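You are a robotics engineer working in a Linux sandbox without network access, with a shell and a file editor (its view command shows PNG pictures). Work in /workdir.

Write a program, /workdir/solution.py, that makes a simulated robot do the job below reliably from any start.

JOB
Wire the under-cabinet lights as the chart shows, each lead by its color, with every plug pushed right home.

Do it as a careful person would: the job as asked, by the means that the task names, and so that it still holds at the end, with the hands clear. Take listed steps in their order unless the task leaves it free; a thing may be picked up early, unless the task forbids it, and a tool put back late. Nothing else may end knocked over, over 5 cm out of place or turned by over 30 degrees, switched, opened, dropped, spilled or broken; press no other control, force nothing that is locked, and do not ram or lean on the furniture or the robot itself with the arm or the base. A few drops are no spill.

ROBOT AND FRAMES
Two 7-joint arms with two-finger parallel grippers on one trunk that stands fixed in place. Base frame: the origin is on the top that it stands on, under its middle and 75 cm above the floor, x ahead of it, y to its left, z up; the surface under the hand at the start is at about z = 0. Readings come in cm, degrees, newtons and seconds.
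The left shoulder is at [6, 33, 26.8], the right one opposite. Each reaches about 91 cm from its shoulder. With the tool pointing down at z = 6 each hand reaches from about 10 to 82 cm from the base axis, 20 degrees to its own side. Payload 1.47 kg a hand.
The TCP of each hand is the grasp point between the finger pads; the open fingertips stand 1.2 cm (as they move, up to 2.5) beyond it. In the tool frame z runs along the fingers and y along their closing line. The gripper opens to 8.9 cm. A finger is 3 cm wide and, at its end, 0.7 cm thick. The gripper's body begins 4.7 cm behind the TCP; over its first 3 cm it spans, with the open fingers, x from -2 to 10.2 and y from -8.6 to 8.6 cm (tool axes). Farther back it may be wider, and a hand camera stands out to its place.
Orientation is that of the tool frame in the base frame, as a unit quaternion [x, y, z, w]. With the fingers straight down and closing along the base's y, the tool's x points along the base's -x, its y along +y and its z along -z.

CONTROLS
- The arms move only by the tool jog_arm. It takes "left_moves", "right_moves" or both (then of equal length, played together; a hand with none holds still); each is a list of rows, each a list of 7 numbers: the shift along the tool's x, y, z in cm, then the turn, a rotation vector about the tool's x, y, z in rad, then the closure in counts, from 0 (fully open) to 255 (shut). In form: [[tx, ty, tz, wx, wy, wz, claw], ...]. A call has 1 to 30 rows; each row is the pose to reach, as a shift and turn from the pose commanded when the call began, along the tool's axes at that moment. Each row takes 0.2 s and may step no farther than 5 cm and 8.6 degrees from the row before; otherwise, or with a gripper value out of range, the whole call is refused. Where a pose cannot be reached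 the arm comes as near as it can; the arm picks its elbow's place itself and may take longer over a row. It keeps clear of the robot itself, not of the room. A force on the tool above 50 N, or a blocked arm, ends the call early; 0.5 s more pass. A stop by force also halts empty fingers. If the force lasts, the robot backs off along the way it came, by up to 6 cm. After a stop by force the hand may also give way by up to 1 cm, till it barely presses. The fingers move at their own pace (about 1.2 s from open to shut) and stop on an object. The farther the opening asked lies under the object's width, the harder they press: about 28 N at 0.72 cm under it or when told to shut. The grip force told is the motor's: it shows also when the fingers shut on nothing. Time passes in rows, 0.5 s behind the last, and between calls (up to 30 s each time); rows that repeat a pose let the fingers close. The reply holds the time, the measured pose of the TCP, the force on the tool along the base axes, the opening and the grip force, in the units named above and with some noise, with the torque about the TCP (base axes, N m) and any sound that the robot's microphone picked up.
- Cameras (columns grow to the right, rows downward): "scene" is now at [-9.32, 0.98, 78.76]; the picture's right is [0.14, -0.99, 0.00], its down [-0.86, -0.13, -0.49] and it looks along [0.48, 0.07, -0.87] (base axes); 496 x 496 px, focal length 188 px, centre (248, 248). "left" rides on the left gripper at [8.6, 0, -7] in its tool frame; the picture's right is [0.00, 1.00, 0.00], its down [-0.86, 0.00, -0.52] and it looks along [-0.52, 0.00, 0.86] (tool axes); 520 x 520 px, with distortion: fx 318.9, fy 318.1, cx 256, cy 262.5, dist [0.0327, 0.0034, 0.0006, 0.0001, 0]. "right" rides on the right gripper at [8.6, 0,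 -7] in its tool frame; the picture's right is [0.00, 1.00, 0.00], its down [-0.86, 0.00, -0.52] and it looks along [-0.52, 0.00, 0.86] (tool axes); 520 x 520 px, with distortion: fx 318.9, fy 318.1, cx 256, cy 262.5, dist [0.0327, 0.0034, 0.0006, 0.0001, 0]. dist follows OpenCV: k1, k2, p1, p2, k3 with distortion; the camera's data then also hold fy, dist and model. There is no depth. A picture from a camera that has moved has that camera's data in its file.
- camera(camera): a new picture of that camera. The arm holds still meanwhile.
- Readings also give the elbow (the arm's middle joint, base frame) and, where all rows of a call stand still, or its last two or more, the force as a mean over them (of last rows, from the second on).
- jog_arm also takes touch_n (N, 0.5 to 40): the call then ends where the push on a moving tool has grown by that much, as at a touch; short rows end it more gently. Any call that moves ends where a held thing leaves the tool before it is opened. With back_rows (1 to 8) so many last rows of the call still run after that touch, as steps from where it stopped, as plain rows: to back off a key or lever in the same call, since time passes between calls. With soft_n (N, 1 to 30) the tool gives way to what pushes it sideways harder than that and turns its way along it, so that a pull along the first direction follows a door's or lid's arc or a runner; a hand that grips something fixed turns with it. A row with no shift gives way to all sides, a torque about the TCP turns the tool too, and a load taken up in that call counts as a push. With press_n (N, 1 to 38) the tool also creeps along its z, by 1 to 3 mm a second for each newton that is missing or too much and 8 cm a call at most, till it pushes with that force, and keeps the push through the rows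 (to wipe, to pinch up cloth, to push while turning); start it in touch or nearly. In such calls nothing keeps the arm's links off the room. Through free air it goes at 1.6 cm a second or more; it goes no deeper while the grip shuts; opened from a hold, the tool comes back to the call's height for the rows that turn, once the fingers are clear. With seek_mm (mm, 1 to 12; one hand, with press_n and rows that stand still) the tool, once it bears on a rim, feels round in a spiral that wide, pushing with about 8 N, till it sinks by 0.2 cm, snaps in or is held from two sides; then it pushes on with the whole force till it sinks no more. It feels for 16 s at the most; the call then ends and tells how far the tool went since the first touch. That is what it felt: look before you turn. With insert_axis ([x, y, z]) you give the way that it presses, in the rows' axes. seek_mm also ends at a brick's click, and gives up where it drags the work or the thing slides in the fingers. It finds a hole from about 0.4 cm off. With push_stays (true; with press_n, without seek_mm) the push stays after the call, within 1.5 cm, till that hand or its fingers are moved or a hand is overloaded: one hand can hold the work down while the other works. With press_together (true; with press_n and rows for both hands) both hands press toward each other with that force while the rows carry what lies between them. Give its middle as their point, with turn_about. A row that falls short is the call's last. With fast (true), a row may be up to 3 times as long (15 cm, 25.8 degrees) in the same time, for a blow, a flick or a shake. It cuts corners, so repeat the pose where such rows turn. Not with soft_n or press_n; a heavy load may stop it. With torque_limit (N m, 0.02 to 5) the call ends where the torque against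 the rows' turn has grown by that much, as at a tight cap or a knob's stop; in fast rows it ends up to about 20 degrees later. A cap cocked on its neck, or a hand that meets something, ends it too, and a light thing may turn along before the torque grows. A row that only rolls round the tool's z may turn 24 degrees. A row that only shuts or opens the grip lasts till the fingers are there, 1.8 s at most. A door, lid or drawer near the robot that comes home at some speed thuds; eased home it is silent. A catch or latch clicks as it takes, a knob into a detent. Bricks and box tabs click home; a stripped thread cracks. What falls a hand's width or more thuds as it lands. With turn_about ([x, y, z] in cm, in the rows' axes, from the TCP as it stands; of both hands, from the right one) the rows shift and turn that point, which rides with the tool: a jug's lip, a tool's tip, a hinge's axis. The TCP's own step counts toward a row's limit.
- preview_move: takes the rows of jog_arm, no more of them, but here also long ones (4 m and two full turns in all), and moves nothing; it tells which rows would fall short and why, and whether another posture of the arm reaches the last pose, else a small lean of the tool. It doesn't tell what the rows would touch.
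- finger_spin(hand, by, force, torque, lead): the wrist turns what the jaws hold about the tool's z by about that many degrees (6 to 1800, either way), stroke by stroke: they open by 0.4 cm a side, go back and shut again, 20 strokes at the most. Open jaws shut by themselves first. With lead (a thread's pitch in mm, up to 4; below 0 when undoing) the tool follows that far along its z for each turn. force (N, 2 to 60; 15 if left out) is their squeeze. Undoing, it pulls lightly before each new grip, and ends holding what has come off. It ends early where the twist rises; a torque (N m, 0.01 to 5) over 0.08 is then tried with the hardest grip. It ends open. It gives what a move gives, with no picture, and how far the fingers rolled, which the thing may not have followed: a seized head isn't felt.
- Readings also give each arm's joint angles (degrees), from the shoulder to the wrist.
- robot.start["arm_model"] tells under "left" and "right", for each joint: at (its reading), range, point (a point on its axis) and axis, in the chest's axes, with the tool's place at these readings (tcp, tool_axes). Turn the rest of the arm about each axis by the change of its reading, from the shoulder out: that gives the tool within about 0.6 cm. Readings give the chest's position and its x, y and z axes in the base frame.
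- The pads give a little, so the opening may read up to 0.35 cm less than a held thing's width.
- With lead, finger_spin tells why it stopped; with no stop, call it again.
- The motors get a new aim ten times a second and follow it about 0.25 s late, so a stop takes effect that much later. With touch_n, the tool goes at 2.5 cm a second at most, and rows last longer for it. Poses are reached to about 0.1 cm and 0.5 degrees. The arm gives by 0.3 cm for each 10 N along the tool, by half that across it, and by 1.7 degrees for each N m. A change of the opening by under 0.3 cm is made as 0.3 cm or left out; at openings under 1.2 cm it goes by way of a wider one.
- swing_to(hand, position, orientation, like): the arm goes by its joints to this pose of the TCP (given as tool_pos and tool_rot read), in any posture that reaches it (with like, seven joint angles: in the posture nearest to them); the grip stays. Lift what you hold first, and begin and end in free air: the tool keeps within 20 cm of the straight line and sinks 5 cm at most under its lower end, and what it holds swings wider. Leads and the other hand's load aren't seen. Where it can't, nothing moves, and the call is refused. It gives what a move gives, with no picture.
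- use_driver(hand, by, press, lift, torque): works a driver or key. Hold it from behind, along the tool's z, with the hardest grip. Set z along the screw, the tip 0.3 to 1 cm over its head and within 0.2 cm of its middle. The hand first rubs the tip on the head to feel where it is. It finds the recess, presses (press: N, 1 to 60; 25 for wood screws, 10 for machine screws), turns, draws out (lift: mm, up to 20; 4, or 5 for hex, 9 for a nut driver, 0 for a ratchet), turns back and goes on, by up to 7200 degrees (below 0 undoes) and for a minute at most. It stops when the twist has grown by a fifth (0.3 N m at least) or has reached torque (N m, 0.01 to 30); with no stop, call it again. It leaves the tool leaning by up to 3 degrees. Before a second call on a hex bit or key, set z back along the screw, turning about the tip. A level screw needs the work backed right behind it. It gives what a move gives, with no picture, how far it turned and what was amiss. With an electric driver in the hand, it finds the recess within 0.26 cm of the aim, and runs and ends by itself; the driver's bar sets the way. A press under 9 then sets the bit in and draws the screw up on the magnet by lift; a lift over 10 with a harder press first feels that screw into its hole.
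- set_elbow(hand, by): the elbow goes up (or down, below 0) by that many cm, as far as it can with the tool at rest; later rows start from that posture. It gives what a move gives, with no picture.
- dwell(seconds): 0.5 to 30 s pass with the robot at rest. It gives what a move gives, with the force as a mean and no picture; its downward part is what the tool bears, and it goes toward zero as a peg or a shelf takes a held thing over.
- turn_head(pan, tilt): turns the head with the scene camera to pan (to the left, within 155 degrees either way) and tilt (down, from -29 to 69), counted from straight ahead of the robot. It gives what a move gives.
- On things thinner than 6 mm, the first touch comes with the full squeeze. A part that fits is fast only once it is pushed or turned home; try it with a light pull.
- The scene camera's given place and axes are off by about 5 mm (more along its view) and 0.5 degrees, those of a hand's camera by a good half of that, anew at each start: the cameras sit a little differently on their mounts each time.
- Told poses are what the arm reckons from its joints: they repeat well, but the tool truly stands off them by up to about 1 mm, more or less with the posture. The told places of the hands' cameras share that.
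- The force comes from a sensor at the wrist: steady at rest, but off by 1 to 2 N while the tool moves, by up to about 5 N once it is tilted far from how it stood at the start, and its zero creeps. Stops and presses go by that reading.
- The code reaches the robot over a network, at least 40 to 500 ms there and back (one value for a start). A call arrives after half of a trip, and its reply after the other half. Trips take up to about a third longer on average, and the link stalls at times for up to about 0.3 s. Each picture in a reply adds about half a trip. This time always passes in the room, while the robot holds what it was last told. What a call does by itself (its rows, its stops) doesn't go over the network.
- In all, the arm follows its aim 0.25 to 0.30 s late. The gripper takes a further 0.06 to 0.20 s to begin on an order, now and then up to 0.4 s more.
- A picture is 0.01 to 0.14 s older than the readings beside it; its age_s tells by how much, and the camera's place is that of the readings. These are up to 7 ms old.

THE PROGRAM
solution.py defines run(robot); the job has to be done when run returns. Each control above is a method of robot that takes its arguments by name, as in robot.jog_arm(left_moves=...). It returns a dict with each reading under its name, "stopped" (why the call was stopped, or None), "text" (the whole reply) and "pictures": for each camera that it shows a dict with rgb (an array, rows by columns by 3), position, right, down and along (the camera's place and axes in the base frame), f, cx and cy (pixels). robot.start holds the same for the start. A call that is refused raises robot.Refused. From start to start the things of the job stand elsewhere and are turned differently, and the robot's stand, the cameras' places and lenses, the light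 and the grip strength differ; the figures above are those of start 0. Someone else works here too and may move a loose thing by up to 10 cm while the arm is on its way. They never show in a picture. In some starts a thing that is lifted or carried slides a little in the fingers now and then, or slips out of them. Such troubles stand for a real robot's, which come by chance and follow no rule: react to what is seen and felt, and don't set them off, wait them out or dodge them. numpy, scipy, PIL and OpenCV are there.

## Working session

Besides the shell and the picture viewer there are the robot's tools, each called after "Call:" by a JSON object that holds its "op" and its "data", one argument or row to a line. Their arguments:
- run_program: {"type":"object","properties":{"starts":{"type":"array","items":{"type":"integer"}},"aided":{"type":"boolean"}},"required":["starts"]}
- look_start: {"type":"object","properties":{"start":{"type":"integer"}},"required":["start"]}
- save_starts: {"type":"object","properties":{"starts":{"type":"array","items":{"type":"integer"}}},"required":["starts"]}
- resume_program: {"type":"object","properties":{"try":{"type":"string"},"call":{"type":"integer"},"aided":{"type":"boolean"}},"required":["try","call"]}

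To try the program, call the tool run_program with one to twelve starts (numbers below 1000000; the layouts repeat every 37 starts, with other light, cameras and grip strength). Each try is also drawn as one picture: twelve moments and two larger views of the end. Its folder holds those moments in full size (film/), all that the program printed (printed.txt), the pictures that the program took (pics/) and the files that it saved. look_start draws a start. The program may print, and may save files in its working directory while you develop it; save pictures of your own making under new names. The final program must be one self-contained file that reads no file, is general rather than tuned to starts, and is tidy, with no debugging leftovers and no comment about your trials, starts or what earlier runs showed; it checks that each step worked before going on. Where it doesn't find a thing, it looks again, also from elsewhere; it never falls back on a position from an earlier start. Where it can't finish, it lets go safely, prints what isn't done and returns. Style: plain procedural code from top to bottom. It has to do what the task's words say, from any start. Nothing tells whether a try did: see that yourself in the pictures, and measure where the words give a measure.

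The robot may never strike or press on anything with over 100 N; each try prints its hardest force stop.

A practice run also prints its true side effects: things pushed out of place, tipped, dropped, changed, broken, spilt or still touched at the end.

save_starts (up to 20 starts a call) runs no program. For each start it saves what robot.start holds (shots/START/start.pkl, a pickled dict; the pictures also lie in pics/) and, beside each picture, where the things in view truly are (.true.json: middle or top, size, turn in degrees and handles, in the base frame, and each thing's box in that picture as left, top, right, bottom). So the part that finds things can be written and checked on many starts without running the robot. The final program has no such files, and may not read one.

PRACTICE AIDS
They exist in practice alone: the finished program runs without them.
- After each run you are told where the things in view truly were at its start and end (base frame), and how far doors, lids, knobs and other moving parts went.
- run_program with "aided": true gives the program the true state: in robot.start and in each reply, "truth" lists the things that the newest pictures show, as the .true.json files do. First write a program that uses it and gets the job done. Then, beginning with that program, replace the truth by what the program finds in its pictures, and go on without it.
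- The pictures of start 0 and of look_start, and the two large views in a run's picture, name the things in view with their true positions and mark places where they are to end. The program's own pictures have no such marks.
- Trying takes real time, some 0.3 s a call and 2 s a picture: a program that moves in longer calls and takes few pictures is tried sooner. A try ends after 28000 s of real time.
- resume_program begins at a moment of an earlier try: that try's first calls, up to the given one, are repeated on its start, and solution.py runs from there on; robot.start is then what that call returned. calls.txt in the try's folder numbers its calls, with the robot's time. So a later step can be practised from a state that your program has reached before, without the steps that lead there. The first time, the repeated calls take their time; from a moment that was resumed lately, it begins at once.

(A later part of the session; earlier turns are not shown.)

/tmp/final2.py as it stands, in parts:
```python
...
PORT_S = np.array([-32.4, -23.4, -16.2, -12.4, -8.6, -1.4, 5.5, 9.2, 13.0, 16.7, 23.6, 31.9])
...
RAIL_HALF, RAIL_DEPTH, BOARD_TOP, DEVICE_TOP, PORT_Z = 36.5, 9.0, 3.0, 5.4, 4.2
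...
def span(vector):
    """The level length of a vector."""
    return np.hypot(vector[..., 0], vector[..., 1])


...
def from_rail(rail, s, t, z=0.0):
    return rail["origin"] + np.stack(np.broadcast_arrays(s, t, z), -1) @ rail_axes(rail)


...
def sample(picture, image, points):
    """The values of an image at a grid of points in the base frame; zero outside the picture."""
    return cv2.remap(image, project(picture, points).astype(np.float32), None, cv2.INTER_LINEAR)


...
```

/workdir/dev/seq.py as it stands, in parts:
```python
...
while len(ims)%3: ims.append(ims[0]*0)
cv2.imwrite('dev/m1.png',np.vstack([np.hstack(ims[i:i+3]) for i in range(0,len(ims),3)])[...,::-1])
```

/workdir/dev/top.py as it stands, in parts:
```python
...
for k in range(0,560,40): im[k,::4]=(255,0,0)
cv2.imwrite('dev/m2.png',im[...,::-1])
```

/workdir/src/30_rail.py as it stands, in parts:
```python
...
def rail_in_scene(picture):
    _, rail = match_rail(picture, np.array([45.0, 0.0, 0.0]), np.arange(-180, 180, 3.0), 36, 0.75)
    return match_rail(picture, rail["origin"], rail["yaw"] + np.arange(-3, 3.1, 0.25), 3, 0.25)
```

Call:
{"op": "run_program", "data": {
  "starts": [416215,792595,62872,251668,946446,958955,677795,393335,725621,924815,628160,587827]
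}}

```text
start 416215: the program ran to its end; ended at 1152 s after 428 calls; force stops 0; side effects: none; picture: runs/020_start416215/film.png
truly, at the start (base frame, cm): black lead middle [21.3, 15.8, 0.3]; black plug middle [17.4, -4.9, 0.6], turned 173.0 degrees; yellow lead middle [21.0, 5.6, 0.2]; yellow plug middle [17.9, 26.4, 0.6], turned 7.0 degrees; yellow plug middle [24.1, -15.1, 0.6], turned -173.0 degrees; red lead middle [35.7, 12.3, 0.3]; red plug middle [29.3, 32.3, 0.6], turned 15.0 degrees; red plug middle [40.5, -7.9, 0.6], turned 176.0 degrees; green lead middle [33.2, 7.2, 0.4]; green plug middle [37.5, 27.8, 0.6], turned -11.0 degrees; green plug middle [31.0, -13.7, 0.6], turned 173.0 degrees; blue lead middle [31.3, -0.9, 0.2]; blue plug middle [34.1, 19.9, 0.6], turned -14.0 degrees; blue plug middle [28.6, -21.8, 0.6], turned 172.0 degrees; purple lead middle [39.4, -2.1, 0.2]; purple plug middle [40.8, 18.8, 0.6], turned 0.0 degrees
truly, at the end (base frame, cm): black lead middle [31.4, 25.4, 2.0]; black plug middle [41.2, 18.5, 4.1], turned -90.0 degrees; yellow lead middle [31.3, 29.7, 2.5]; yellow plug middle [41.2, 22.3, 4.2], turned -90.0 degrees; red lead middle [31.3, 8.6, 2.3]; red plug middle [41.2, 0.6, 4.2], turned -90.0 degrees; red plug middle [41.2, 14.7, 4.2], turned -90.0 degrees; green lead middle [30.6, 2.6, 1.7]; green plug middle [41.2, 7.5, 4.2], turned -90.0 degrees; green plug middle [41.2, -3.1, 4.2], turned -90.0 degrees; blue lead middle [30.4, -11.0, 2.1]; blue plug middle [41.2, -17.5, 4.2], turned -91.0 degrees; blue plug middle [41.2, -6.9, 4.3], turned -90.0 degrees; purple lead middle [30.7, -17.9, 1.7]; purple plug middle [41.2, -10.6, 4.2], turned -90.0 degrees; purple plug middle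 [41.2, -25.8, 4.2], turned -90.0 degrees
All twelve plugs are home as the chart shows.

start 792595: the program ran to its end; ended at 1156 s after 409 calls; force stops 0; side effects: none; picture: runs/020_start792595/film.png
truly, at the start (base frame, cm): black lead middle [20.9, 12.3, 0.2]; yellow lead middle [21.9, -11.9, 0.2]; red lead middle [31.6, 13.0, 0.2]; red plug middle [36.6, 33.5, 0.6], turned -13.0 degrees; green lead middle [26.8, -11.3, 0.4]; blue lead middle [37.0, -0.7, 0.5]; blue plug middle [35.6, 20.3, 0.6], turned 2.0 degrees; blue plug middle [37.9, -21.8, 0.6], turned -175.0 degrees; purple lead middle [37.4, -10.7, 0.5]; purple plug middle [38.5, 9.9, 0.6], turned -17.0 degrees; purple plug middle [39.9, -31.4, 0.6], turned -176.0 degrees; wiring chart middle [62.7, -8.3, 13.3], turned -93.0 degrees
truly, at the end (base frame, cm): black lead middle [30.4, 14.3, 1.9]; black plug middle [41.2, 8.5, 4.2], turned -90.0 degrees; yellow lead middle [31.0, 20.1, 1.9]; yellow plug middle [41.2, 12.3, 4.2], turned -89.0 degrees; red lead middle [30.6, -2.1, 1.9]; red plug middle [41.1, -9.4, 4.2], turned -89.0 degrees; red plug middle [41.2, 4.7, 4.2], turned -90.0 degrees; green lead middle [30.3, -8.0, 2.0]; green plug middle [41.1, -13.1, 4.3], turned -90.0 degrees; green plug middle [41.2, -2.5, 4.2], turned -89.0 degrees; blue lead middle [30.8, -22.3, 2.2]; blue plug middle [41.1, -27.5, 4.2], turned -89.0 degrees; blue plug middle [41.1, -16.9, 4.2], turned -89.0 degrees; purple lead middle [31.1, -26.6, 2.0]; purple plug middle [41.1, -35.8, 4.3], turned -89.0 degrees; purple plug middle [41.1, -20.6, 4.3], turned -90.0 degrees
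All twelve plugs are home as the chart shows.

start 62872: the program ran to its end; ended at 1352 s after 526 calls; force stops 0; side effects: none; picture: runs/020_start62872/film.png
truly, at the start (base frame, cm): black lead middle [16.5, 20.8, 0.2]; black plug middle [16.5, -0.3, 0.6], turned 180.0 degrees; yellow lead middle [23.0, 2.8, 0.2]; yellow plug middle [18.1, 23.3, 0.6], turned 13.0 degrees; yellow plug middle [27.8, -17.7, 0.6], turned -167.0 degrees; red lead middle [26.0, 15.5, 0.2]; red plug middle [26.1, 36.6, 0.6], turned 0.0 degrees; red plug middle [25.8, -5.6, 0.6], turned 180.0 degrees; green lead middle [29.6, 15.5, 0.2]; green plug middle [30.0, 36.6, 0.6], turned -1.0 degrees; green plug middle [29.2, -5.6, 0.6], turned 179.0 degrees; blue lead middle [39.9, 24.0, 0.2]; blue plug middle [38.7, 45.1, 0.6], turned 3.0 degrees; blue plug middle [41.4, 3.0, 0.6], turned -175.0 degrees; purple lead middle [40.9, 1.1, 0.2]; purple plug middle [41.2, 22.1, 0.6], turned -1.0 degrees
truly, at the end (base frame, cm): black lead middle [30.5, 34.7, 1.8]; yellow lead middle [30.8, 40.6, 1.7]; red lead middle [31.2, 18.5, 2.5]; red plug middle [41.2, 10.6, 4.2], turned -90.0 degrees; green lead middle [30.7, 13.9, 1.8]; green plug middle [41.2, 17.5, 4.2], turned -95.0 degrees; green plug middle [41.2, 6.9, 4.2], turned 90.0 degrees; blue lead middle [30.3, -2.0, 2.5]; blue plug middle [41.2, -7.5, 4.2], turned 90.0 degrees; blue plug middle [41.2, 3.1, 4.2], turned 90.0 degrees; purple lead middle [31.4, -4.8, 3.1]; purple plug middle [41.2, -0.6, 4.2], turned -90.0 degrees; purple plug middle [41.1, -15.8, 4.2], turned -92.0 degrees; wiring chart middle [62.5, 15.4, 13.3], turned -89.0 degrees
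All twelve plugs are home as the chart shows.

start 251668: the program ran to its end; ended at 1225 s after 434 calls; force stops 0; side effects: none; picture: runs/020_start251668/film.png
truly, at the start (base frame, cm): black lead middle [18.1, 2.9, 0.3]; black plug middle [19.5, 23.9, 0.6], turned -4.0 degrees; black plug middle [17.1, -18.1, 0.6], turned 178.0 degrees; yellow lead middle [19.7, -3.8, 0.2]; yellow plug middle [25.3, 16.1, 0.6], turned -14.0 degrees; yellow plug middle [11.8, -22.8, 0.6], turned 167.0 degrees; red lead middle [25.6, 5.0, 0.2]; red plug middle [23.3, 26.0, 0.6], turned 6.0 degrees; red plug middle [27.9, -15.9, 0.6], turned -174.0 degrees; green lead middle [34.1, -18.6, 0.2]; green plug middle [24.7, 0.1, 0.6], turned 34.0 degrees; green plug middle [40.0, -38.7, 0.6], turned -167.0 degrees; blue lead middle [30.3, 5.0, 0.3]; blue plug middle [28.2, 25.9, 0.6], turned 7.0 degrees; blue plug middle [32.6, -16.0, 0.7], turned -171.0 degrees; purple lead middle [34.7, -6.1, 0.2]
truly, at the end (base frame, cm): black lead middle [30.3, 14.3, 1.8]; black plug middle [41.1, 8.4, 4.2], turned -88.0 degrees; black plug middle [41.1, 19.5, 4.1], turned -89.0 degrees; yellow lead middle [30.9, 20.5, 1.7]; yellow plug middle [41.2, 28.5, 4.2], turned -90.0 degrees; yellow plug middle [41.2, 12.3, 4.2], turned -90.0 degrees; red lead middle [30.4, -2.4, 2.2]; red plug middle [41.2, -9.4, 4.2], turned -90.0 degrees; red plug middle [41.1, 4.7, 4.3], turned -88.0 degrees; green lead middle [30.5, -6.8, 1.8]; green plug middle [41.2, -13.1, 4.2], turned -90.0 degrees; green plug middle [41.2, -2.5, 4.2], turned -90.0 degrees; blue lead middle [30.4, -22.0, 1.9]; blue plug middle [41.2, -27.5, 4.2], turned -90.0 degrees; blue plug middle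 [41.2, -16.9, 4.2], turned -90.0 degrees; purple lead middle [30.7, -28.0, 1.7]
All twelve plugs are home as the chart shows.

start 946446: the program ran to its end; ended at 1480 s after 523 calls; force stops 0; side effects: none; picture: runs/020_start946446/film.png
truly, at the start (base frame, cm): black lead middle [47.9, 18.1, 0.2]; black plug middle [68.6, 14.1, 0.6], turned -101.0 degrees; black plug middle [27.2, 22.1, 0.6], turned 79.0 degrees; yellow lead middle [41.9, 8.5, 0.2]; yellow plug middle [63.0, 9.1, 0.6], turned -88.0 degrees; yellow plug middle [20.9, 7.9, 0.6], turned 92.0 degrees; red lead middle [52.6, 11.8, 0.2]; red plug middle [73.4, 9.0, 0.6], turned -98.0 degrees; red plug middle [31.7, 14.6, 0.6], turned 82.0 degrees; green lead middle [45.3, 3.4, 0.2]; green plug middle [66.4, 3.8, 0.6], turned -89.0 degrees; green plug middle [24.2, 3.0, 0.6], turned 91.0 degrees; blue lead middle [60.5, 1.3, 0.2]; blue plug middle [81.6, 1.2, 0.6], turned -90.0 degrees; blue plug middle [39.4, 1.5, 0.6], turned 90.0 degrees; purple lead middle [39.9, -1.2, 0.2]
truly, at the end (base frame, cm): red lead middle [50.8, 4.1, 2.1]; red plug middle [59.7, -6.1, 4.2], turned -179.0 degrees; red plug middle [45.6, -6.1, 4.2], turned -179.0 degrees; green lead middle [48.9, 4.4, 1.8]; green plug middle [52.5, -6.1, 4.2], turned 180.0 degrees; green plug middle [41.9, -6.2, 4.2], turned -180.0 degrees; blue lead middle [33.2, 4.7, 1.9]; blue plug middle [38.1, -6.1, 4.2], turned -180.0 degrees; blue plug middle [27.5, -6.2, 4.2], turned -180.0 degrees; purple lead middle [27.5, 4.2, 1.8]; purple plug middle [19.2, -6.2, 4.2], turned -180.0 degrees; purple plug middle [34.4, -6.1, 4.2], turned -180.0 degrees; wiring chart middle [60.0, -27.3, 13.3],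 turned -179.0 degrees
All twelve plugs are home as the chart shows.

start 958955: the program ran to its end; ended at 1190 s after 454 calls; force stops 0; side effects: none; picture: runs/020_start958955/film.png
truly, at the start (base frame, cm): black lead middle [23.7, 10.8, 0.2]; black plug middle [26.3, 31.7, 0.6], turned -7.0 degrees; black plug middle [21.2, -10.1, 0.6], turned 173.0 degrees; yellow lead middle [24.9, -7.4, 0.6]; yellow plug middle [31.9, 11.9, 0.6], turned 147.0 degrees; yellow plug middle [23.3, -28.3, 0.6], turned -3.0 degrees; red lead middle [27.2, 3.0, 0.2]; red plug middle [28.1, 24.1, 0.6], turned -2.0 degrees; red plug middle [26.2, -18.1, 0.6], turned 177.0 degrees; green lead middle [30.8, -4.7, 0.2]; green plug middle [29.4, 16.3, 0.6], turned 4.0 degrees; green plug middle [32.1, -25.8, 0.6], turned -176.0 degrees; blue lead middle [36.6, -3.3, 0.2]; blue plug middle [33.5, 17.4, 0.6], turned 0.0 degrees; blue plug middle [39.9, -24.1, 0.6], turned -174.0 degrees; purple lead middle [35.4, -13.8, 0.3]
truly, at the end (base frame, cm): black lead middle [30.4, 14.3, 1.8]; black plug middle [41.2, 8.5, 4.2], turned -90.0 degrees; yellow lead middle [31.2, 21.8, 1.8]; yellow plug middle [41.2, 12.3, 4.2], turned -90.0 degrees; red lead middle [30.8, -1.4, 2.1]; red plug middle [41.2, -9.4, 4.2], turned 89.0 degrees; red plug middle [41.1, 4.7, 4.2], turned 168.0 degrees; green lead middle [31.7, -8.5, 1.8]; green plug middle [41.2, -2.5, 4.2], turned -90.0 degrees; green plug middle [41.2, -13.1, 4.2], turned -90.0 degrees; blue lead middle [31.5, -24.8, 3.0]; blue plug middle [41.2, -16.9, 4.2], turned -90.0 degrees; blue plug middle [41.1, -27.5, 4.2], turned -90.0 degrees; purple lead middle [30.6, -28.3, 2.7]; purple plug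 middle [41.2, -35.8, 4.2], turned -91.0 degrees; purple plug middle [41.2, -20.6, 4.2], turned -90.0 degrees
All twelve plugs are home as the chart shows.

start 677795: the program ran to its end; ended at 1222 s after 434 calls; force stops 0; side effects: none; picture: runs/020_start677795/film.png
truly, at the start (base frame, cm): black lead middle [18.2, 7.0, 0.2]; black plug middle [19.0, 28.0, 0.6], turned -3.0 degrees; black plug middle [17.4, -14.1, 0.6], turned 177.0 degrees; yellow lead middle [22.5, -5.3, 0.2]; yellow plug middle [20.3, 15.6, 0.6], turned 4.0 degrees; yellow plug middle [26.0, -26.1, 0.6], turned -170.0 degrees; red lead middle [38.5, 14.4, 0.3]; red plug middle [37.5, 35.4, 0.6], turned 5.0 degrees; red plug middle [37.6, -6.6, 0.6], turned 172.0 degrees; green lead middle [35.2, -17.8, 0.2]; green plug middle [36.1, 3.1, 0.6], turned 5.0 degrees; green plug middle [31.2, -38.4, 0.6], turned 168.0 degrees; blue lead middle [33.1, 8.0, 0.2]; blue plug middle [30.9, 29.0, 0.6], turned 6.0 degrees; blue plug middle [35.1, -13.0, 0.6], turned -174.0 degrees; purple lead middle [40.9, -11.9, 0.2]
truly, at the end (base frame, cm): black lead middle [30.3, 14.0, 1.8]; black plug middle [41.2, 8.5, 4.2], turned -89.0 degrees; yellow lead middle [30.8, 20.3, 1.7]; yellow plug middle [41.2, 12.3, 4.2], turned -90.0 degrees; red lead middle [30.6, -1.9, 1.9]; red plug middle [41.2, -9.4, 4.2], turned -90.0 degrees; red plug middle [41.2, 4.7, 4.2], turned -90.0 degrees; green lead middle [30.6, -7.4, 1.8]; green plug middle [41.2, -2.5, 4.2], turned -90.0 degrees; green plug middle [41.2, -13.1, 4.2], turned -90.0 degrees; blue lead middle [30.5, -22.2, 1.8]; blue plug middle [41.1, -27.5, 4.1], turned -90.0 degrees; blue plug middle [41.2, -16.9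, 4.2], turned -90.0 degrees; purple lead middle [31.3, -26.2, 2.3]; purple plug middle [41.2, -20.6, 4.2], turned -90.0 degrees; purple plug middle [41.1, -35.8, 4.1], turned -89.0 degrees
All twelve plugs are home as the chart shows.

start 393335: the program ran to its end; ended at 1275 s after 496 calls; force stops 0; side effects: none; picture: runs/020_start393335/film.png
truly, at the start (base frame, cm): black lead middle [22.6, 9.6, 0.4]; black plug middle [25.5, 30.4, 0.6], turned -11.0 degrees; black plug middle [22.6, -11.3, 0.6], turned -174.0 degrees; yellow lead middle [21.8, -3.2, 0.3]; yellow plug middle [24.3, 17.5, 0.6], turned -16.0 degrees; yellow plug middle [19.8, -24.1, 0.6], turned 173.0 degrees; red lead middle [27.8, -3.6, 0.2]; red plug middle [29.5, 17.4, 0.6], turned -5.0 degrees; red plug middle [26.1, -24.6, 0.6], turned 175.0 degrees; green lead middle [37.7, -22.9, 0.4]; green plug middle [30.6, -4.3, 0.6], turned 46.0 degrees; green plug middle [37.5, -43.7, 0.6], turned 177.0 degrees; blue lead middle [34.3, 6.1, 0.2]; blue plug middle [33.6, 27.1, 0.6], turned 2.0 degrees; blue plug middle [34.9, -15.0, 0.6], turned -178.0 degrees; purple lead middle [40.4, -14.8, 0.2]
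truly, at the end (base frame, cm): black lead middle [30.4, 13.8, 2.1]; black plug middle [41.2, 8.5, 4.2], turned -97.0 degrees; yellow lead middle [31.0, 20.7, 2.0]; yellow plug middle [41.2, 12.3, 4.2], turned -91.0 degrees; red lead middle [30.5, -2.1, 2.0]; red plug middle [41.2, -9.4, 4.2], turned -90.0 degrees; red plug middle [41.2, 4.7, 4.2], turned -90.0 degrees; green lead middle [31.1, -9.5, 1.8]; green plug middle [41.2, -2.5, 4.2], turned 90.0 degrees; green plug middle [41.2, -13.1, 4.2], turned -93.0 degrees; blue lead middle [30.4, -21.2, 1.9]; blue plug middle [41.2, -16.9, 4.2], turned -88.0 degrees; blue plug middle [41.2, -27.5, 4.2], turned -90.0 degrees; purple lead middle [36.5, -27.3, 1.6]; purple plug middle [41.1, -35.8, 4.2], turned -89.0 degrees; purple plug middle [41.2, -20.6, 4.2], turned 91.0 degrees
All twelve plugs are home as the chart shows.

start 725621: the program ran to its end; ended at 1193 s after 472 calls; force stops 0; side effects: none; picture: runs/020_start725621/film.png
truly, at the start (base frame, cm): black lead middle [16.6, -4.2, 0.2]; black plug middle [12.9, 16.6, 0.6], turned 10.0 degrees; yellow lead middle [25.3, -14.1, 0.2]; yellow plug middle [24.2, 6.9, 0.6], turned 3.0 degrees; yellow plug middle [26.4, -35.2, 0.6], turned -177.0 degrees; red lead middle [26.4, 0.5, 0.2]; red plug middle [25.8, 21.6, 0.6], turned 2.0 degrees; red plug middle [27.1, -20.5, 0.6], turned -178.0 degrees; green lead middle [30.5, -10.2, 0.2]; green plug middle [30.2, 10.9, 0.6], turned 1.0 degrees; green plug middle [31.3, -31.1, 0.6], turned 175.0 degrees; blue lead middle [35.5, 5.4, 0.2]; blue plug middle [31.6, 26.1, 0.6], turned 9.0 degrees; blue plug middle [39.2, -15.3, 0.6], turned -172.0 degrees; purple lead middle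 [32.8, -6.5, 0.5]; purple plug middle [38.4, 13.7, 0.6], turned -10.0 degrees
truly, at the end (base frame, cm): black lead middle [30.3, 13.9, 2.0]; black plug middle [41.2, 8.5, 4.2], turned -87.0 degrees; yellow lead middle [30.9, 20.7, 1.6]; yellow plug middle [41.2, 12.2, 4.2], turned -89.0 degrees; red lead middle [30.5, -2.2, 2.2]; red plug middle [41.2, -9.4, 4.2], turned -90.0 degrees; red plug middle [41.2, 4.7, 4.2], turned -91.0 degrees; green lead middle [30.4, -6.7, 1.9]; green plug middle [41.2, -13.1, 4.2], turned -90.0 degrees; green plug middle [41.2, -2.5, 4.2], turned -90.0 degrees; blue lead middle [31.1, -19.2, 2.8]; blue plug middle [41.2, -16.9, 4.2], turned -90.0 degrees; blue plug middle [41.2, -27.5, 4.2], turned -90.0 degrees; purple lead middle [30.7, -27.6, 2.6]; purple plug middle [41.2, -35.8, 4.2], turned -90.0 degrees; purple plug middle [41.2, -20.6, 4.2], turned -92.0 degrees
All twelve plugs are home as the chart shows.

start 924815: the program ran to its end; ended at 1349 s after 490 calls; force stops 0; side effects: none; picture: runs/020_start924815/film.png
truly, at the start (base frame, cm): black lead middle [24.6, 24.9, 0.2]; black plug middle [29.8, 45.3, 0.6], turned -12.0 degrees; black plug middle [17.6, 5.1, 0.6], turned 156.0 degrees; yellow lead middle [20.8, 2.5, 0.3]; yellow plug middle [23.9, 23.3, 0.7], turned -6.0 degrees; red lead middle [32.0, 12.5, 0.2]; red plug middle [30.8, 33.4, 0.6], turned -4.0 degrees; red plug middle [29.9, -7.9, 0.6], turned 158.0 degrees; green lead middle [30.0, -1.1, 0.3]; green plug middle [39.0, 17.3, 0.6], turned -43.0 degrees; green plug middle [27.4, -21.7, 0.6], turned 180.0 degrees; blue lead middle [40.2, 12.9, 0.2]; blue plug middle [39.2, 33.9, 0.6], turned 3.0 degrees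; blue plug middle [40.6, -8.2, 0.6], turned -178.0 degrees; purple lead middle [38.3, -2.2, 0.3]; purple plug middle [41.8, 18.4, 0.6], turned -1.0 degrees
truly, at the end (base frame, cm): black lead middle [31.0, 24.7, 2.6]; black plug middle [41.2, 18.5, 4.1], turned -90.0 degrees; yellow lead middle [30.8, 29.8, 2.6]; yellow plug middle [41.2, 22.3, 4.2], turned -89.0 degrees; red lead middle [30.6, 7.2, 2.0]; red plug middle [41.2, 14.7, 4.2], turned -90.0 degrees; red plug middle [41.2, 0.6, 4.2], turned -90.0 degrees; green lead middle [30.3, 3.2, 2.1]; green plug middle [41.2, -3.1, 4.2], turned -91.0 degrees; green plug middle [41.2, 7.5, 4.2], turned -91.0 degrees; blue lead middle [31.8, -8.6, 1.9]; blue plug middle [41.2, -17.5, 4.2], turned -90.0 degrees; blue plug middle [41.1, -6.9, 4.1], turned -90.0 degrees; purple lead middle [30.7, -19.5, 1.9]; purple plug middle [41.2, -10.6, 4.2], turned -90.0 degrees; purple plug middle [41.2, -25.8, 4.2], turned -90.0 degrees
All twelve plugs are home as the chart shows.

start 628160: the program ran to its end; ended at 1072 s after 376 calls; force stops 0; side effects: none; picture: runs/020_start628160/film.png
truly, at the start (base frame, cm): black lead middle [22.7, 6.4, 0.3]; black plug middle [22.3, -14.7, 1.0], turned 178.0 degrees; yellow lead middle [22.2, -14.6, 0.2]; yellow plug middle [27.1, -35.1, 0.6], turned -166.0 degrees; red lead middle [26.4, 7.7, 0.2]; red plug middle [26.3, -13.4, 0.6], turned 180.0 degrees; green lead middle [37.2, -5.0, 0.3]; green plug middle [41.7, 15.6, 0.6], turned -10.0 degrees; green plug middle [33.4, -25.7, 0.6], turned 170.0 degrees; blue lead middle [39.8, 7.5, 0.3]; blue plug middle [41.2, 28.5, 0.6], turned -3.0 degrees; blue plug middle [38.5, -13.5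, 0.6], turned 179.0 degrees; purple lead middle [40.1, -16.0, 0.4]; purple plug middle [37.9, 4.9, 0.6], turned 6.0 degrees; purple plug middle [41.1, -37.1, 0.6], turned -177.0 degrees; wiring chart middle [63.6, -0.7, 13.3], turned -87.0 degrees
truly, at the end (base frame, cm): black lead middle [30.5, 14.5, 1.7]; black plug middle [41.2, 8.5, 4.2], turned -90.0 degrees; yellow lead middle [30.8, 20.7, 2.0]; yellow plug middle [41.2, 12.3, 4.2], turned -91.0 degrees; red lead middle [30.5, -2.8, 2.0]; red plug middle [41.2, -9.4, 4.2], turned -90.0 degrees; red plug middle [41.2, 4.7, 4.2], turned -90.0 degrees; green lead middle [32.9, -11.7, 2.0]; green plug middle [41.2, -2.5, 4.2], turned -89.0 degrees; green plug middle [41.2, -13.1, 4.2], turned -90.0 degrees; blue lead middle [31.0, -23.3, 1.9]; blue plug middle [41.1, -27.5, 4.2], turned -90.0 degrees; blue plug middle [41.2, -16.9, 4.2], turned -90.0 degrees; purple lead middle [30.8, -27.6, 1.6]; purple plug middle [41.1, -35.8, 4.1], turned -91.0 degrees; purple plug middle [41.2, -20.6, 4.2], turned -90.0 degrees
All twelve plugs are home as the chart shows.

start 587827: the program ran to its end; ended at 1133 s after 402 calls; force stops 0; side effects: none; picture: runs/020_start587827/film.png
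truly, at the start (base frame, cm): black lead middle [17.5, -12.9, 0.2]; black plug middle [18.9, 8.1, 0.6], turned -4.0 degrees; yellow lead middle [24.7, -27.4, 0.2]; yellow plug middle [24.5, -6.3, 0.6], turned 0.0 degrees; yellow plug middle [24.9, -48.5, 0.6], turned -180.0 degrees; red lead middle [35.1, -3.2, 0.3]; red plug middle [30.4, 17.4, 0.6], turned 13.0 degrees; red plug middle [40.4, -23.6, 0.6], turned -170.0 degrees; green lead middle [35.7, -32.0, 0.2]; green plug middle [30.0, -11.6, 0.6], turned 15.0 degrees; green plug middle [41.1, -52.3, 0.6], turned -166.0 degrees; blue lead middle [36.2, -8.0, 0.3]; blue plug middle [40.2, 12.6, 0.6], turned -9.0 degrees; blue plug middle [33.5, -28.8, 0.6], turned 174.0 degrees; purple lead middle [36.9, -24.9, 0.3]; purple plug middle [41.1, -4.3, 0.6], turned -19.0 degrees
truly, at the end (base frame, cm): black lead middle [30.5, 4.4, 1.9]; black plug middle [41.2, 9.5, 4.2], turned -90.0 degrees; black plug middle [41.2, -1.5, 4.2], turned -90.0 degrees; yellow lead middle [30.9, 10.6, 1.8]; yellow plug middle [41.2, 18.5, 4.2], turned -90.0 degrees; yellow plug middle [41.2, 2.3, 4.2], turned -90.0 degrees; red lead middle [30.5, -12.3, 2.1]; red plug middle [41.1, -19.4, 4.3], turned -90.0 degrees; red plug middle [41.2, -5.3, 4.2], turned -89.0 degrees; green lead middle [30.2, -17.1, 2.2]; green plug middle [41.2, -23.1, 4.2], turned -90.0 degrees; blue lead middle [30.3, -31.4, 2.1]; blue plug middle [41.1, -26.9, 4.3], turned -88.0 degrees; blue plug middle [41.1, -37.5, 4.3], turned -91.0 degrees; purple lead middle [30.8, -37.9, 2.4]; purple plug middle [41.1, -45.8, 4.2], turned 93.0 degrees
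All twelve plugs are home as the chart shows.
```

```bash
cd /workdir && ls runs/020_start416215; ls runs/020_start416215/pics | tail -14; cat runs/020_start416215/pics/$(ls runs/020_start416215/pics | grep json | tail -1); echo; tail -14 runs/020_start416215/calls.txt | cut -c1-260; cat dev/lib.py
```

```text
calls.txt
film
film.png
pics
printed.txt
solution.py
442_right.json
442_right.png
463_left.json
463_left.png
464_right.json
464_right.png
467_left.json
467_left.png
470_left.json
470_left.png
474_right.json
474_right.png
477_right.json
477_right.png
{"position": [41.67, -17.87, 23.04], "right": [0.0002, -1.0, 0.0028], "down": [-0.8571, 0.0013, 0.5151], "along": [-0.5151, -0.0025, -0.8571], "f": 318.9, "cx": 256.0, "cy": 262.5, "fy": 318.1, "dist": [0.0327, 0.0034, 0.0006, 0.0001, 0], "model": "radial", "age_s": 0.071}
415 1133.0 s jog_arm
416 1135.0 s jog_arm
417 1135.2 s camera
418 1136.1 s jog_arm
419 1138.0 s jog_arm
420 1138.0 s camera
421 1139.8 s jog_arm
422 1143.2 s jog_arm
423 1147.4 s jog_arm
424 1147.5 s camera
425 1148.5 s jog_arm
426 1150.3 s jog_arm
427 1150.4 s camera
428 1151.8 s jog_arm
import glob,pickle,sys,time
exec(''.join(open(f).read() for f in sorted(glob.glob('/workdir/src/*.py'))))
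np.set_printoptions(precision=3,suppress=True,linewidth=170)
import json
import re,functools
@functools.cache
def tool_log(run): return pickle.load(open(run+'/tools.pkl','rb'))
def states(run,kind=None): return [e for e in pickle.load(open(run+'/states.pkl','rb')) if kind in (None,e[0])]
def load_pic(run,i,mount=None):
    fs=[f for f in sorted(glob.glob(run+'/pics/*.png'),key=lambda f:int(f.split('/')[-1].split('_')[0])) if not f.split('/')[-1].startswith('000')]
    f=fs[i-1]; d=json.load(open(f[:-4]+'.json')); hand='left' if 'left' in f else 'right'
    p={k:(np.array(v,float) if isinstance(v,list) else v) for k,v in d.items()}; p['rgb']=cv2.imread(f)[...,::-1].copy(); p['file']=f; p['hand']=hand
    p['tool']=(np.array(tool_log(run)[i][0]),Rotation.from_quat(tool_log(run)[i][1]).as_matrix()); p['fingers']=.16
    if mount: p=in_base_frame(p,np.r_[mount[hand],0,0,0][:9])
    return p
def mosaic(job,P,cell=.15,S=(-48,48),T=(-36,3)):
    pts=from_rail(job['rail'],*np.meshgrid(np.arange(*S,cell),np.arange(T[1],T[0],-cell)),.6); im=np.zeros(pts.shape[:2]+(3,),np.uint8); near=np.full(pts.shape[:2],1e9)
    for p in P:
        v=sample(p,p['rgb'],pts).astype(float); d=span(pts-p['position']); ok=(v.sum(2)>0)&(d<near); w=np.median(v[v.sum(2)>0],0)
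        im[ok]=np.clip(v/w*175,0,255)[ok]; near[ok]=d[ok]
    def px(q):
        s,t,_=to_rail(job['rail'],q); return int((s-S[0])/cell),int((T[1]-t)/cell)
    return im,px
```

```bash
cd /workdir && cat > dev/row.py <<'E'
# top view of all twelve ports from a try's last four pictures -> dev/m1.png
exec(open('dev/lib.py').read())
def pic(f):
    d=json.load(open(f[:-4]+'.json')); p={k:(np.array(v,float) if isinstance(v,list) else v) for k,v in d.items()}; p['rgb']=cv2.imread(f)[...,::-1].copy(); return p
rows=[]
for run in sys.argv[1:]:
    fs=sorted(glob.glob(run+'/pics/*.png'),key=lambda f:int(f.split('/')[-1].split('_')[0]))
    scene=[f for f in fs if 'scene' in f] or glob.glob(run+'/film/*scene*.png')
    _,rail=rail_in_scene(pic(scene[0])); rail['yaw']=round(rail['yaw']/90)*90.
    o=rail['origin']
    if rail['yaw']==0: o[0]=42.55; o[1]=round((o[1]+3.9)/10)*10-3.9
    else: o[1]=-7.5; o[0]=51.1
    P=[pic(f) for f in fs[-4:]]; cells=[]
    for s in PORT_S:
        c=from_rail(rail,s,0,PORT_Z); p=min(P,key=lambda p:span(p['position']-c))
        pts=from_rail(rail,*np.meshgrid(s+np.arange(-1.8,1.8,.036),np.arange(1.0,-3.4,-.036)),PORT_Z)
        v=sample(p,p['rgb'],pts).astype(float); v=np.clip(v/np.percentile(p['rgb'],90,axis=(0,1))*225,0,255).astype(np.uint8); v[:,:2]=255; v[:2]=255; cells.append(v)
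    r=np.hstack(cells); cv2.putText(r,run.split('start')[1],(3,14),0,.45,(255,0,0),1); rows.append(r)
cv2.imwrite('dev/m1.png',np.vstack(rows)[...,::-1])
E
ls runs/020_start416215/pics | head -8; python dev/row.py runs/020_*
```

```text
000_left.json
000_left.png
000_right.json
000_right.png
000_scene.json
000_scene.png
009_left.json
009_left.png
```

View /workdir/dev/m1.png

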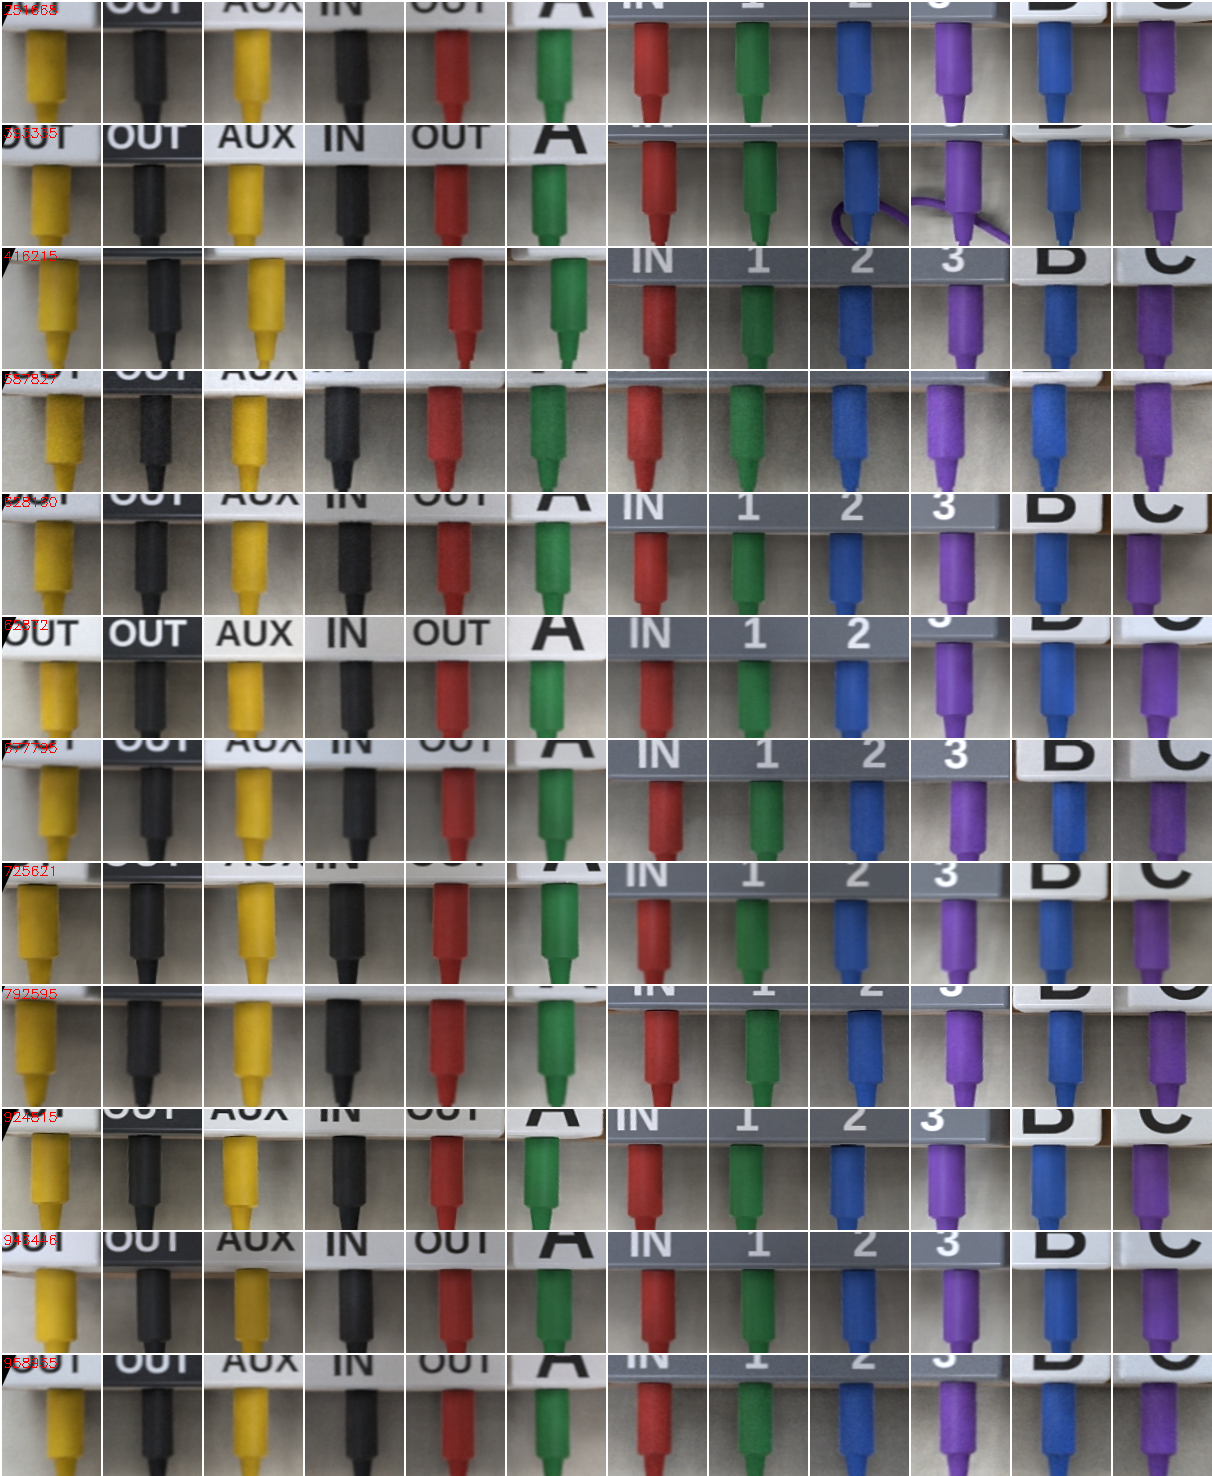

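View /workdir/runs/020_start62872/film.png

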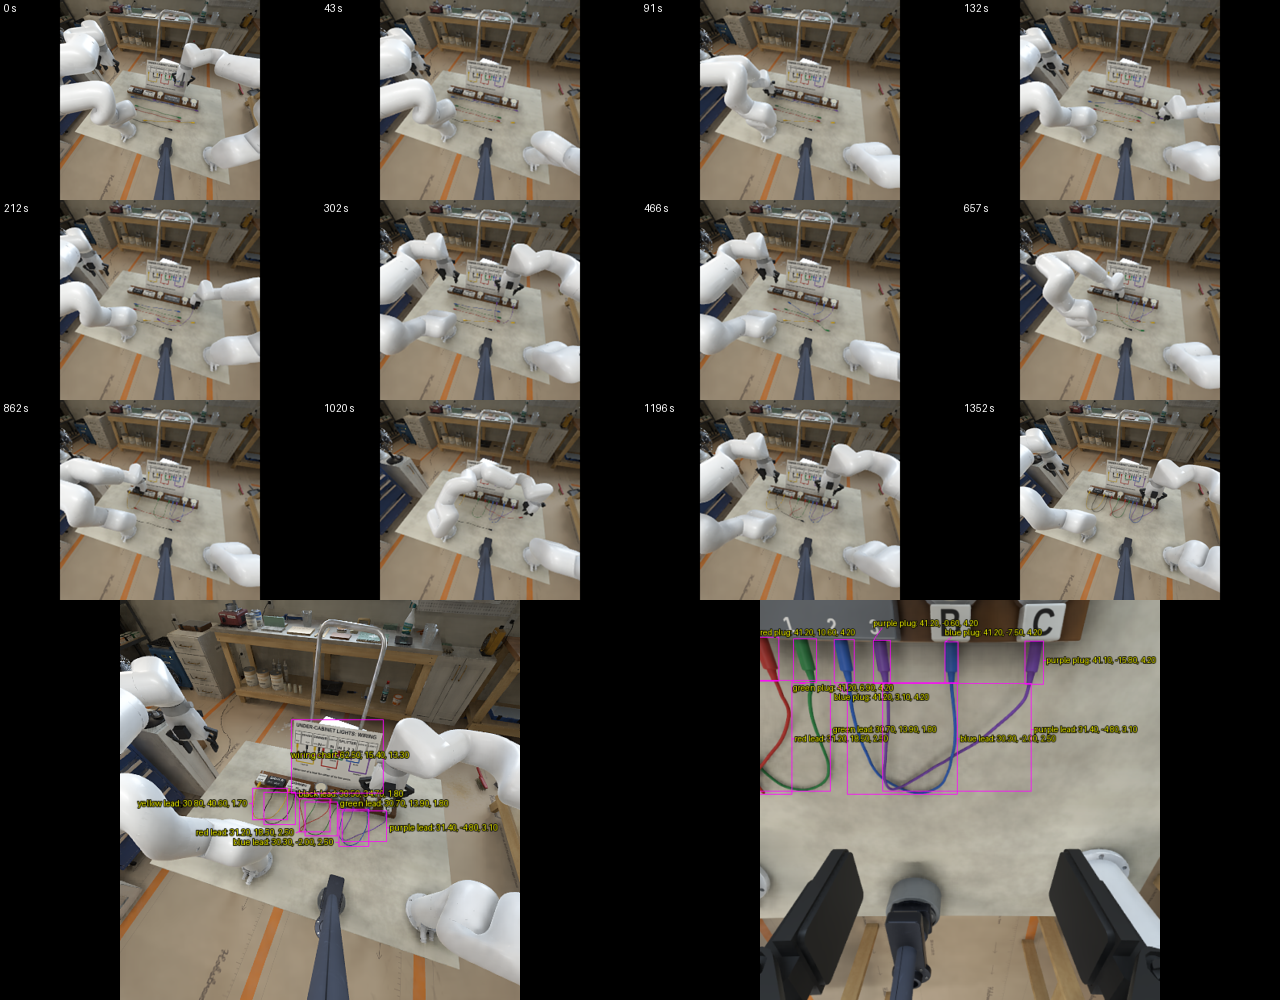

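```bash
cd /workdir && cat > dev/charts.py <<'E'
# the chart as each try saw it -> dev/m2.png
exec(open('dev/lib.py').read())
cells=[]
for run in sys.argv[1:]:
    fs=[f for f in sorted(glob.glob(run+'/pics/*.png'),key=lambda f:int(f.split('/')[-1].split('_')[0])) if '/000_' not in f]
    left=[]
    for f in fs:
        if 'left' not in f: break
        left.append(f)
    im=cv2.imread(left[-1])[130:420,60:460]; im=cv2.resize(im,None,fx=.75,fy=.75,interpolation=cv2.INTER_AREA); im=cv2.rotate(im,cv2.ROTATE_180); cv2.putText(im,run.split('start')[1],(3,14),0,.45,(0,0,255),1); cells.append(im)
while len(cells)%4: cells.append(cells[0]*0)
cv2.imwrite('dev/m2.png',np.vstack([np.hstack(cells[i:i+4]) for i in range(0,len(cells),4)]))
E
python dev/charts.py runs/020_*; md5sum solution.py
```

```text
200a0976656b406d9f5be676d31a9909  solution.py
```

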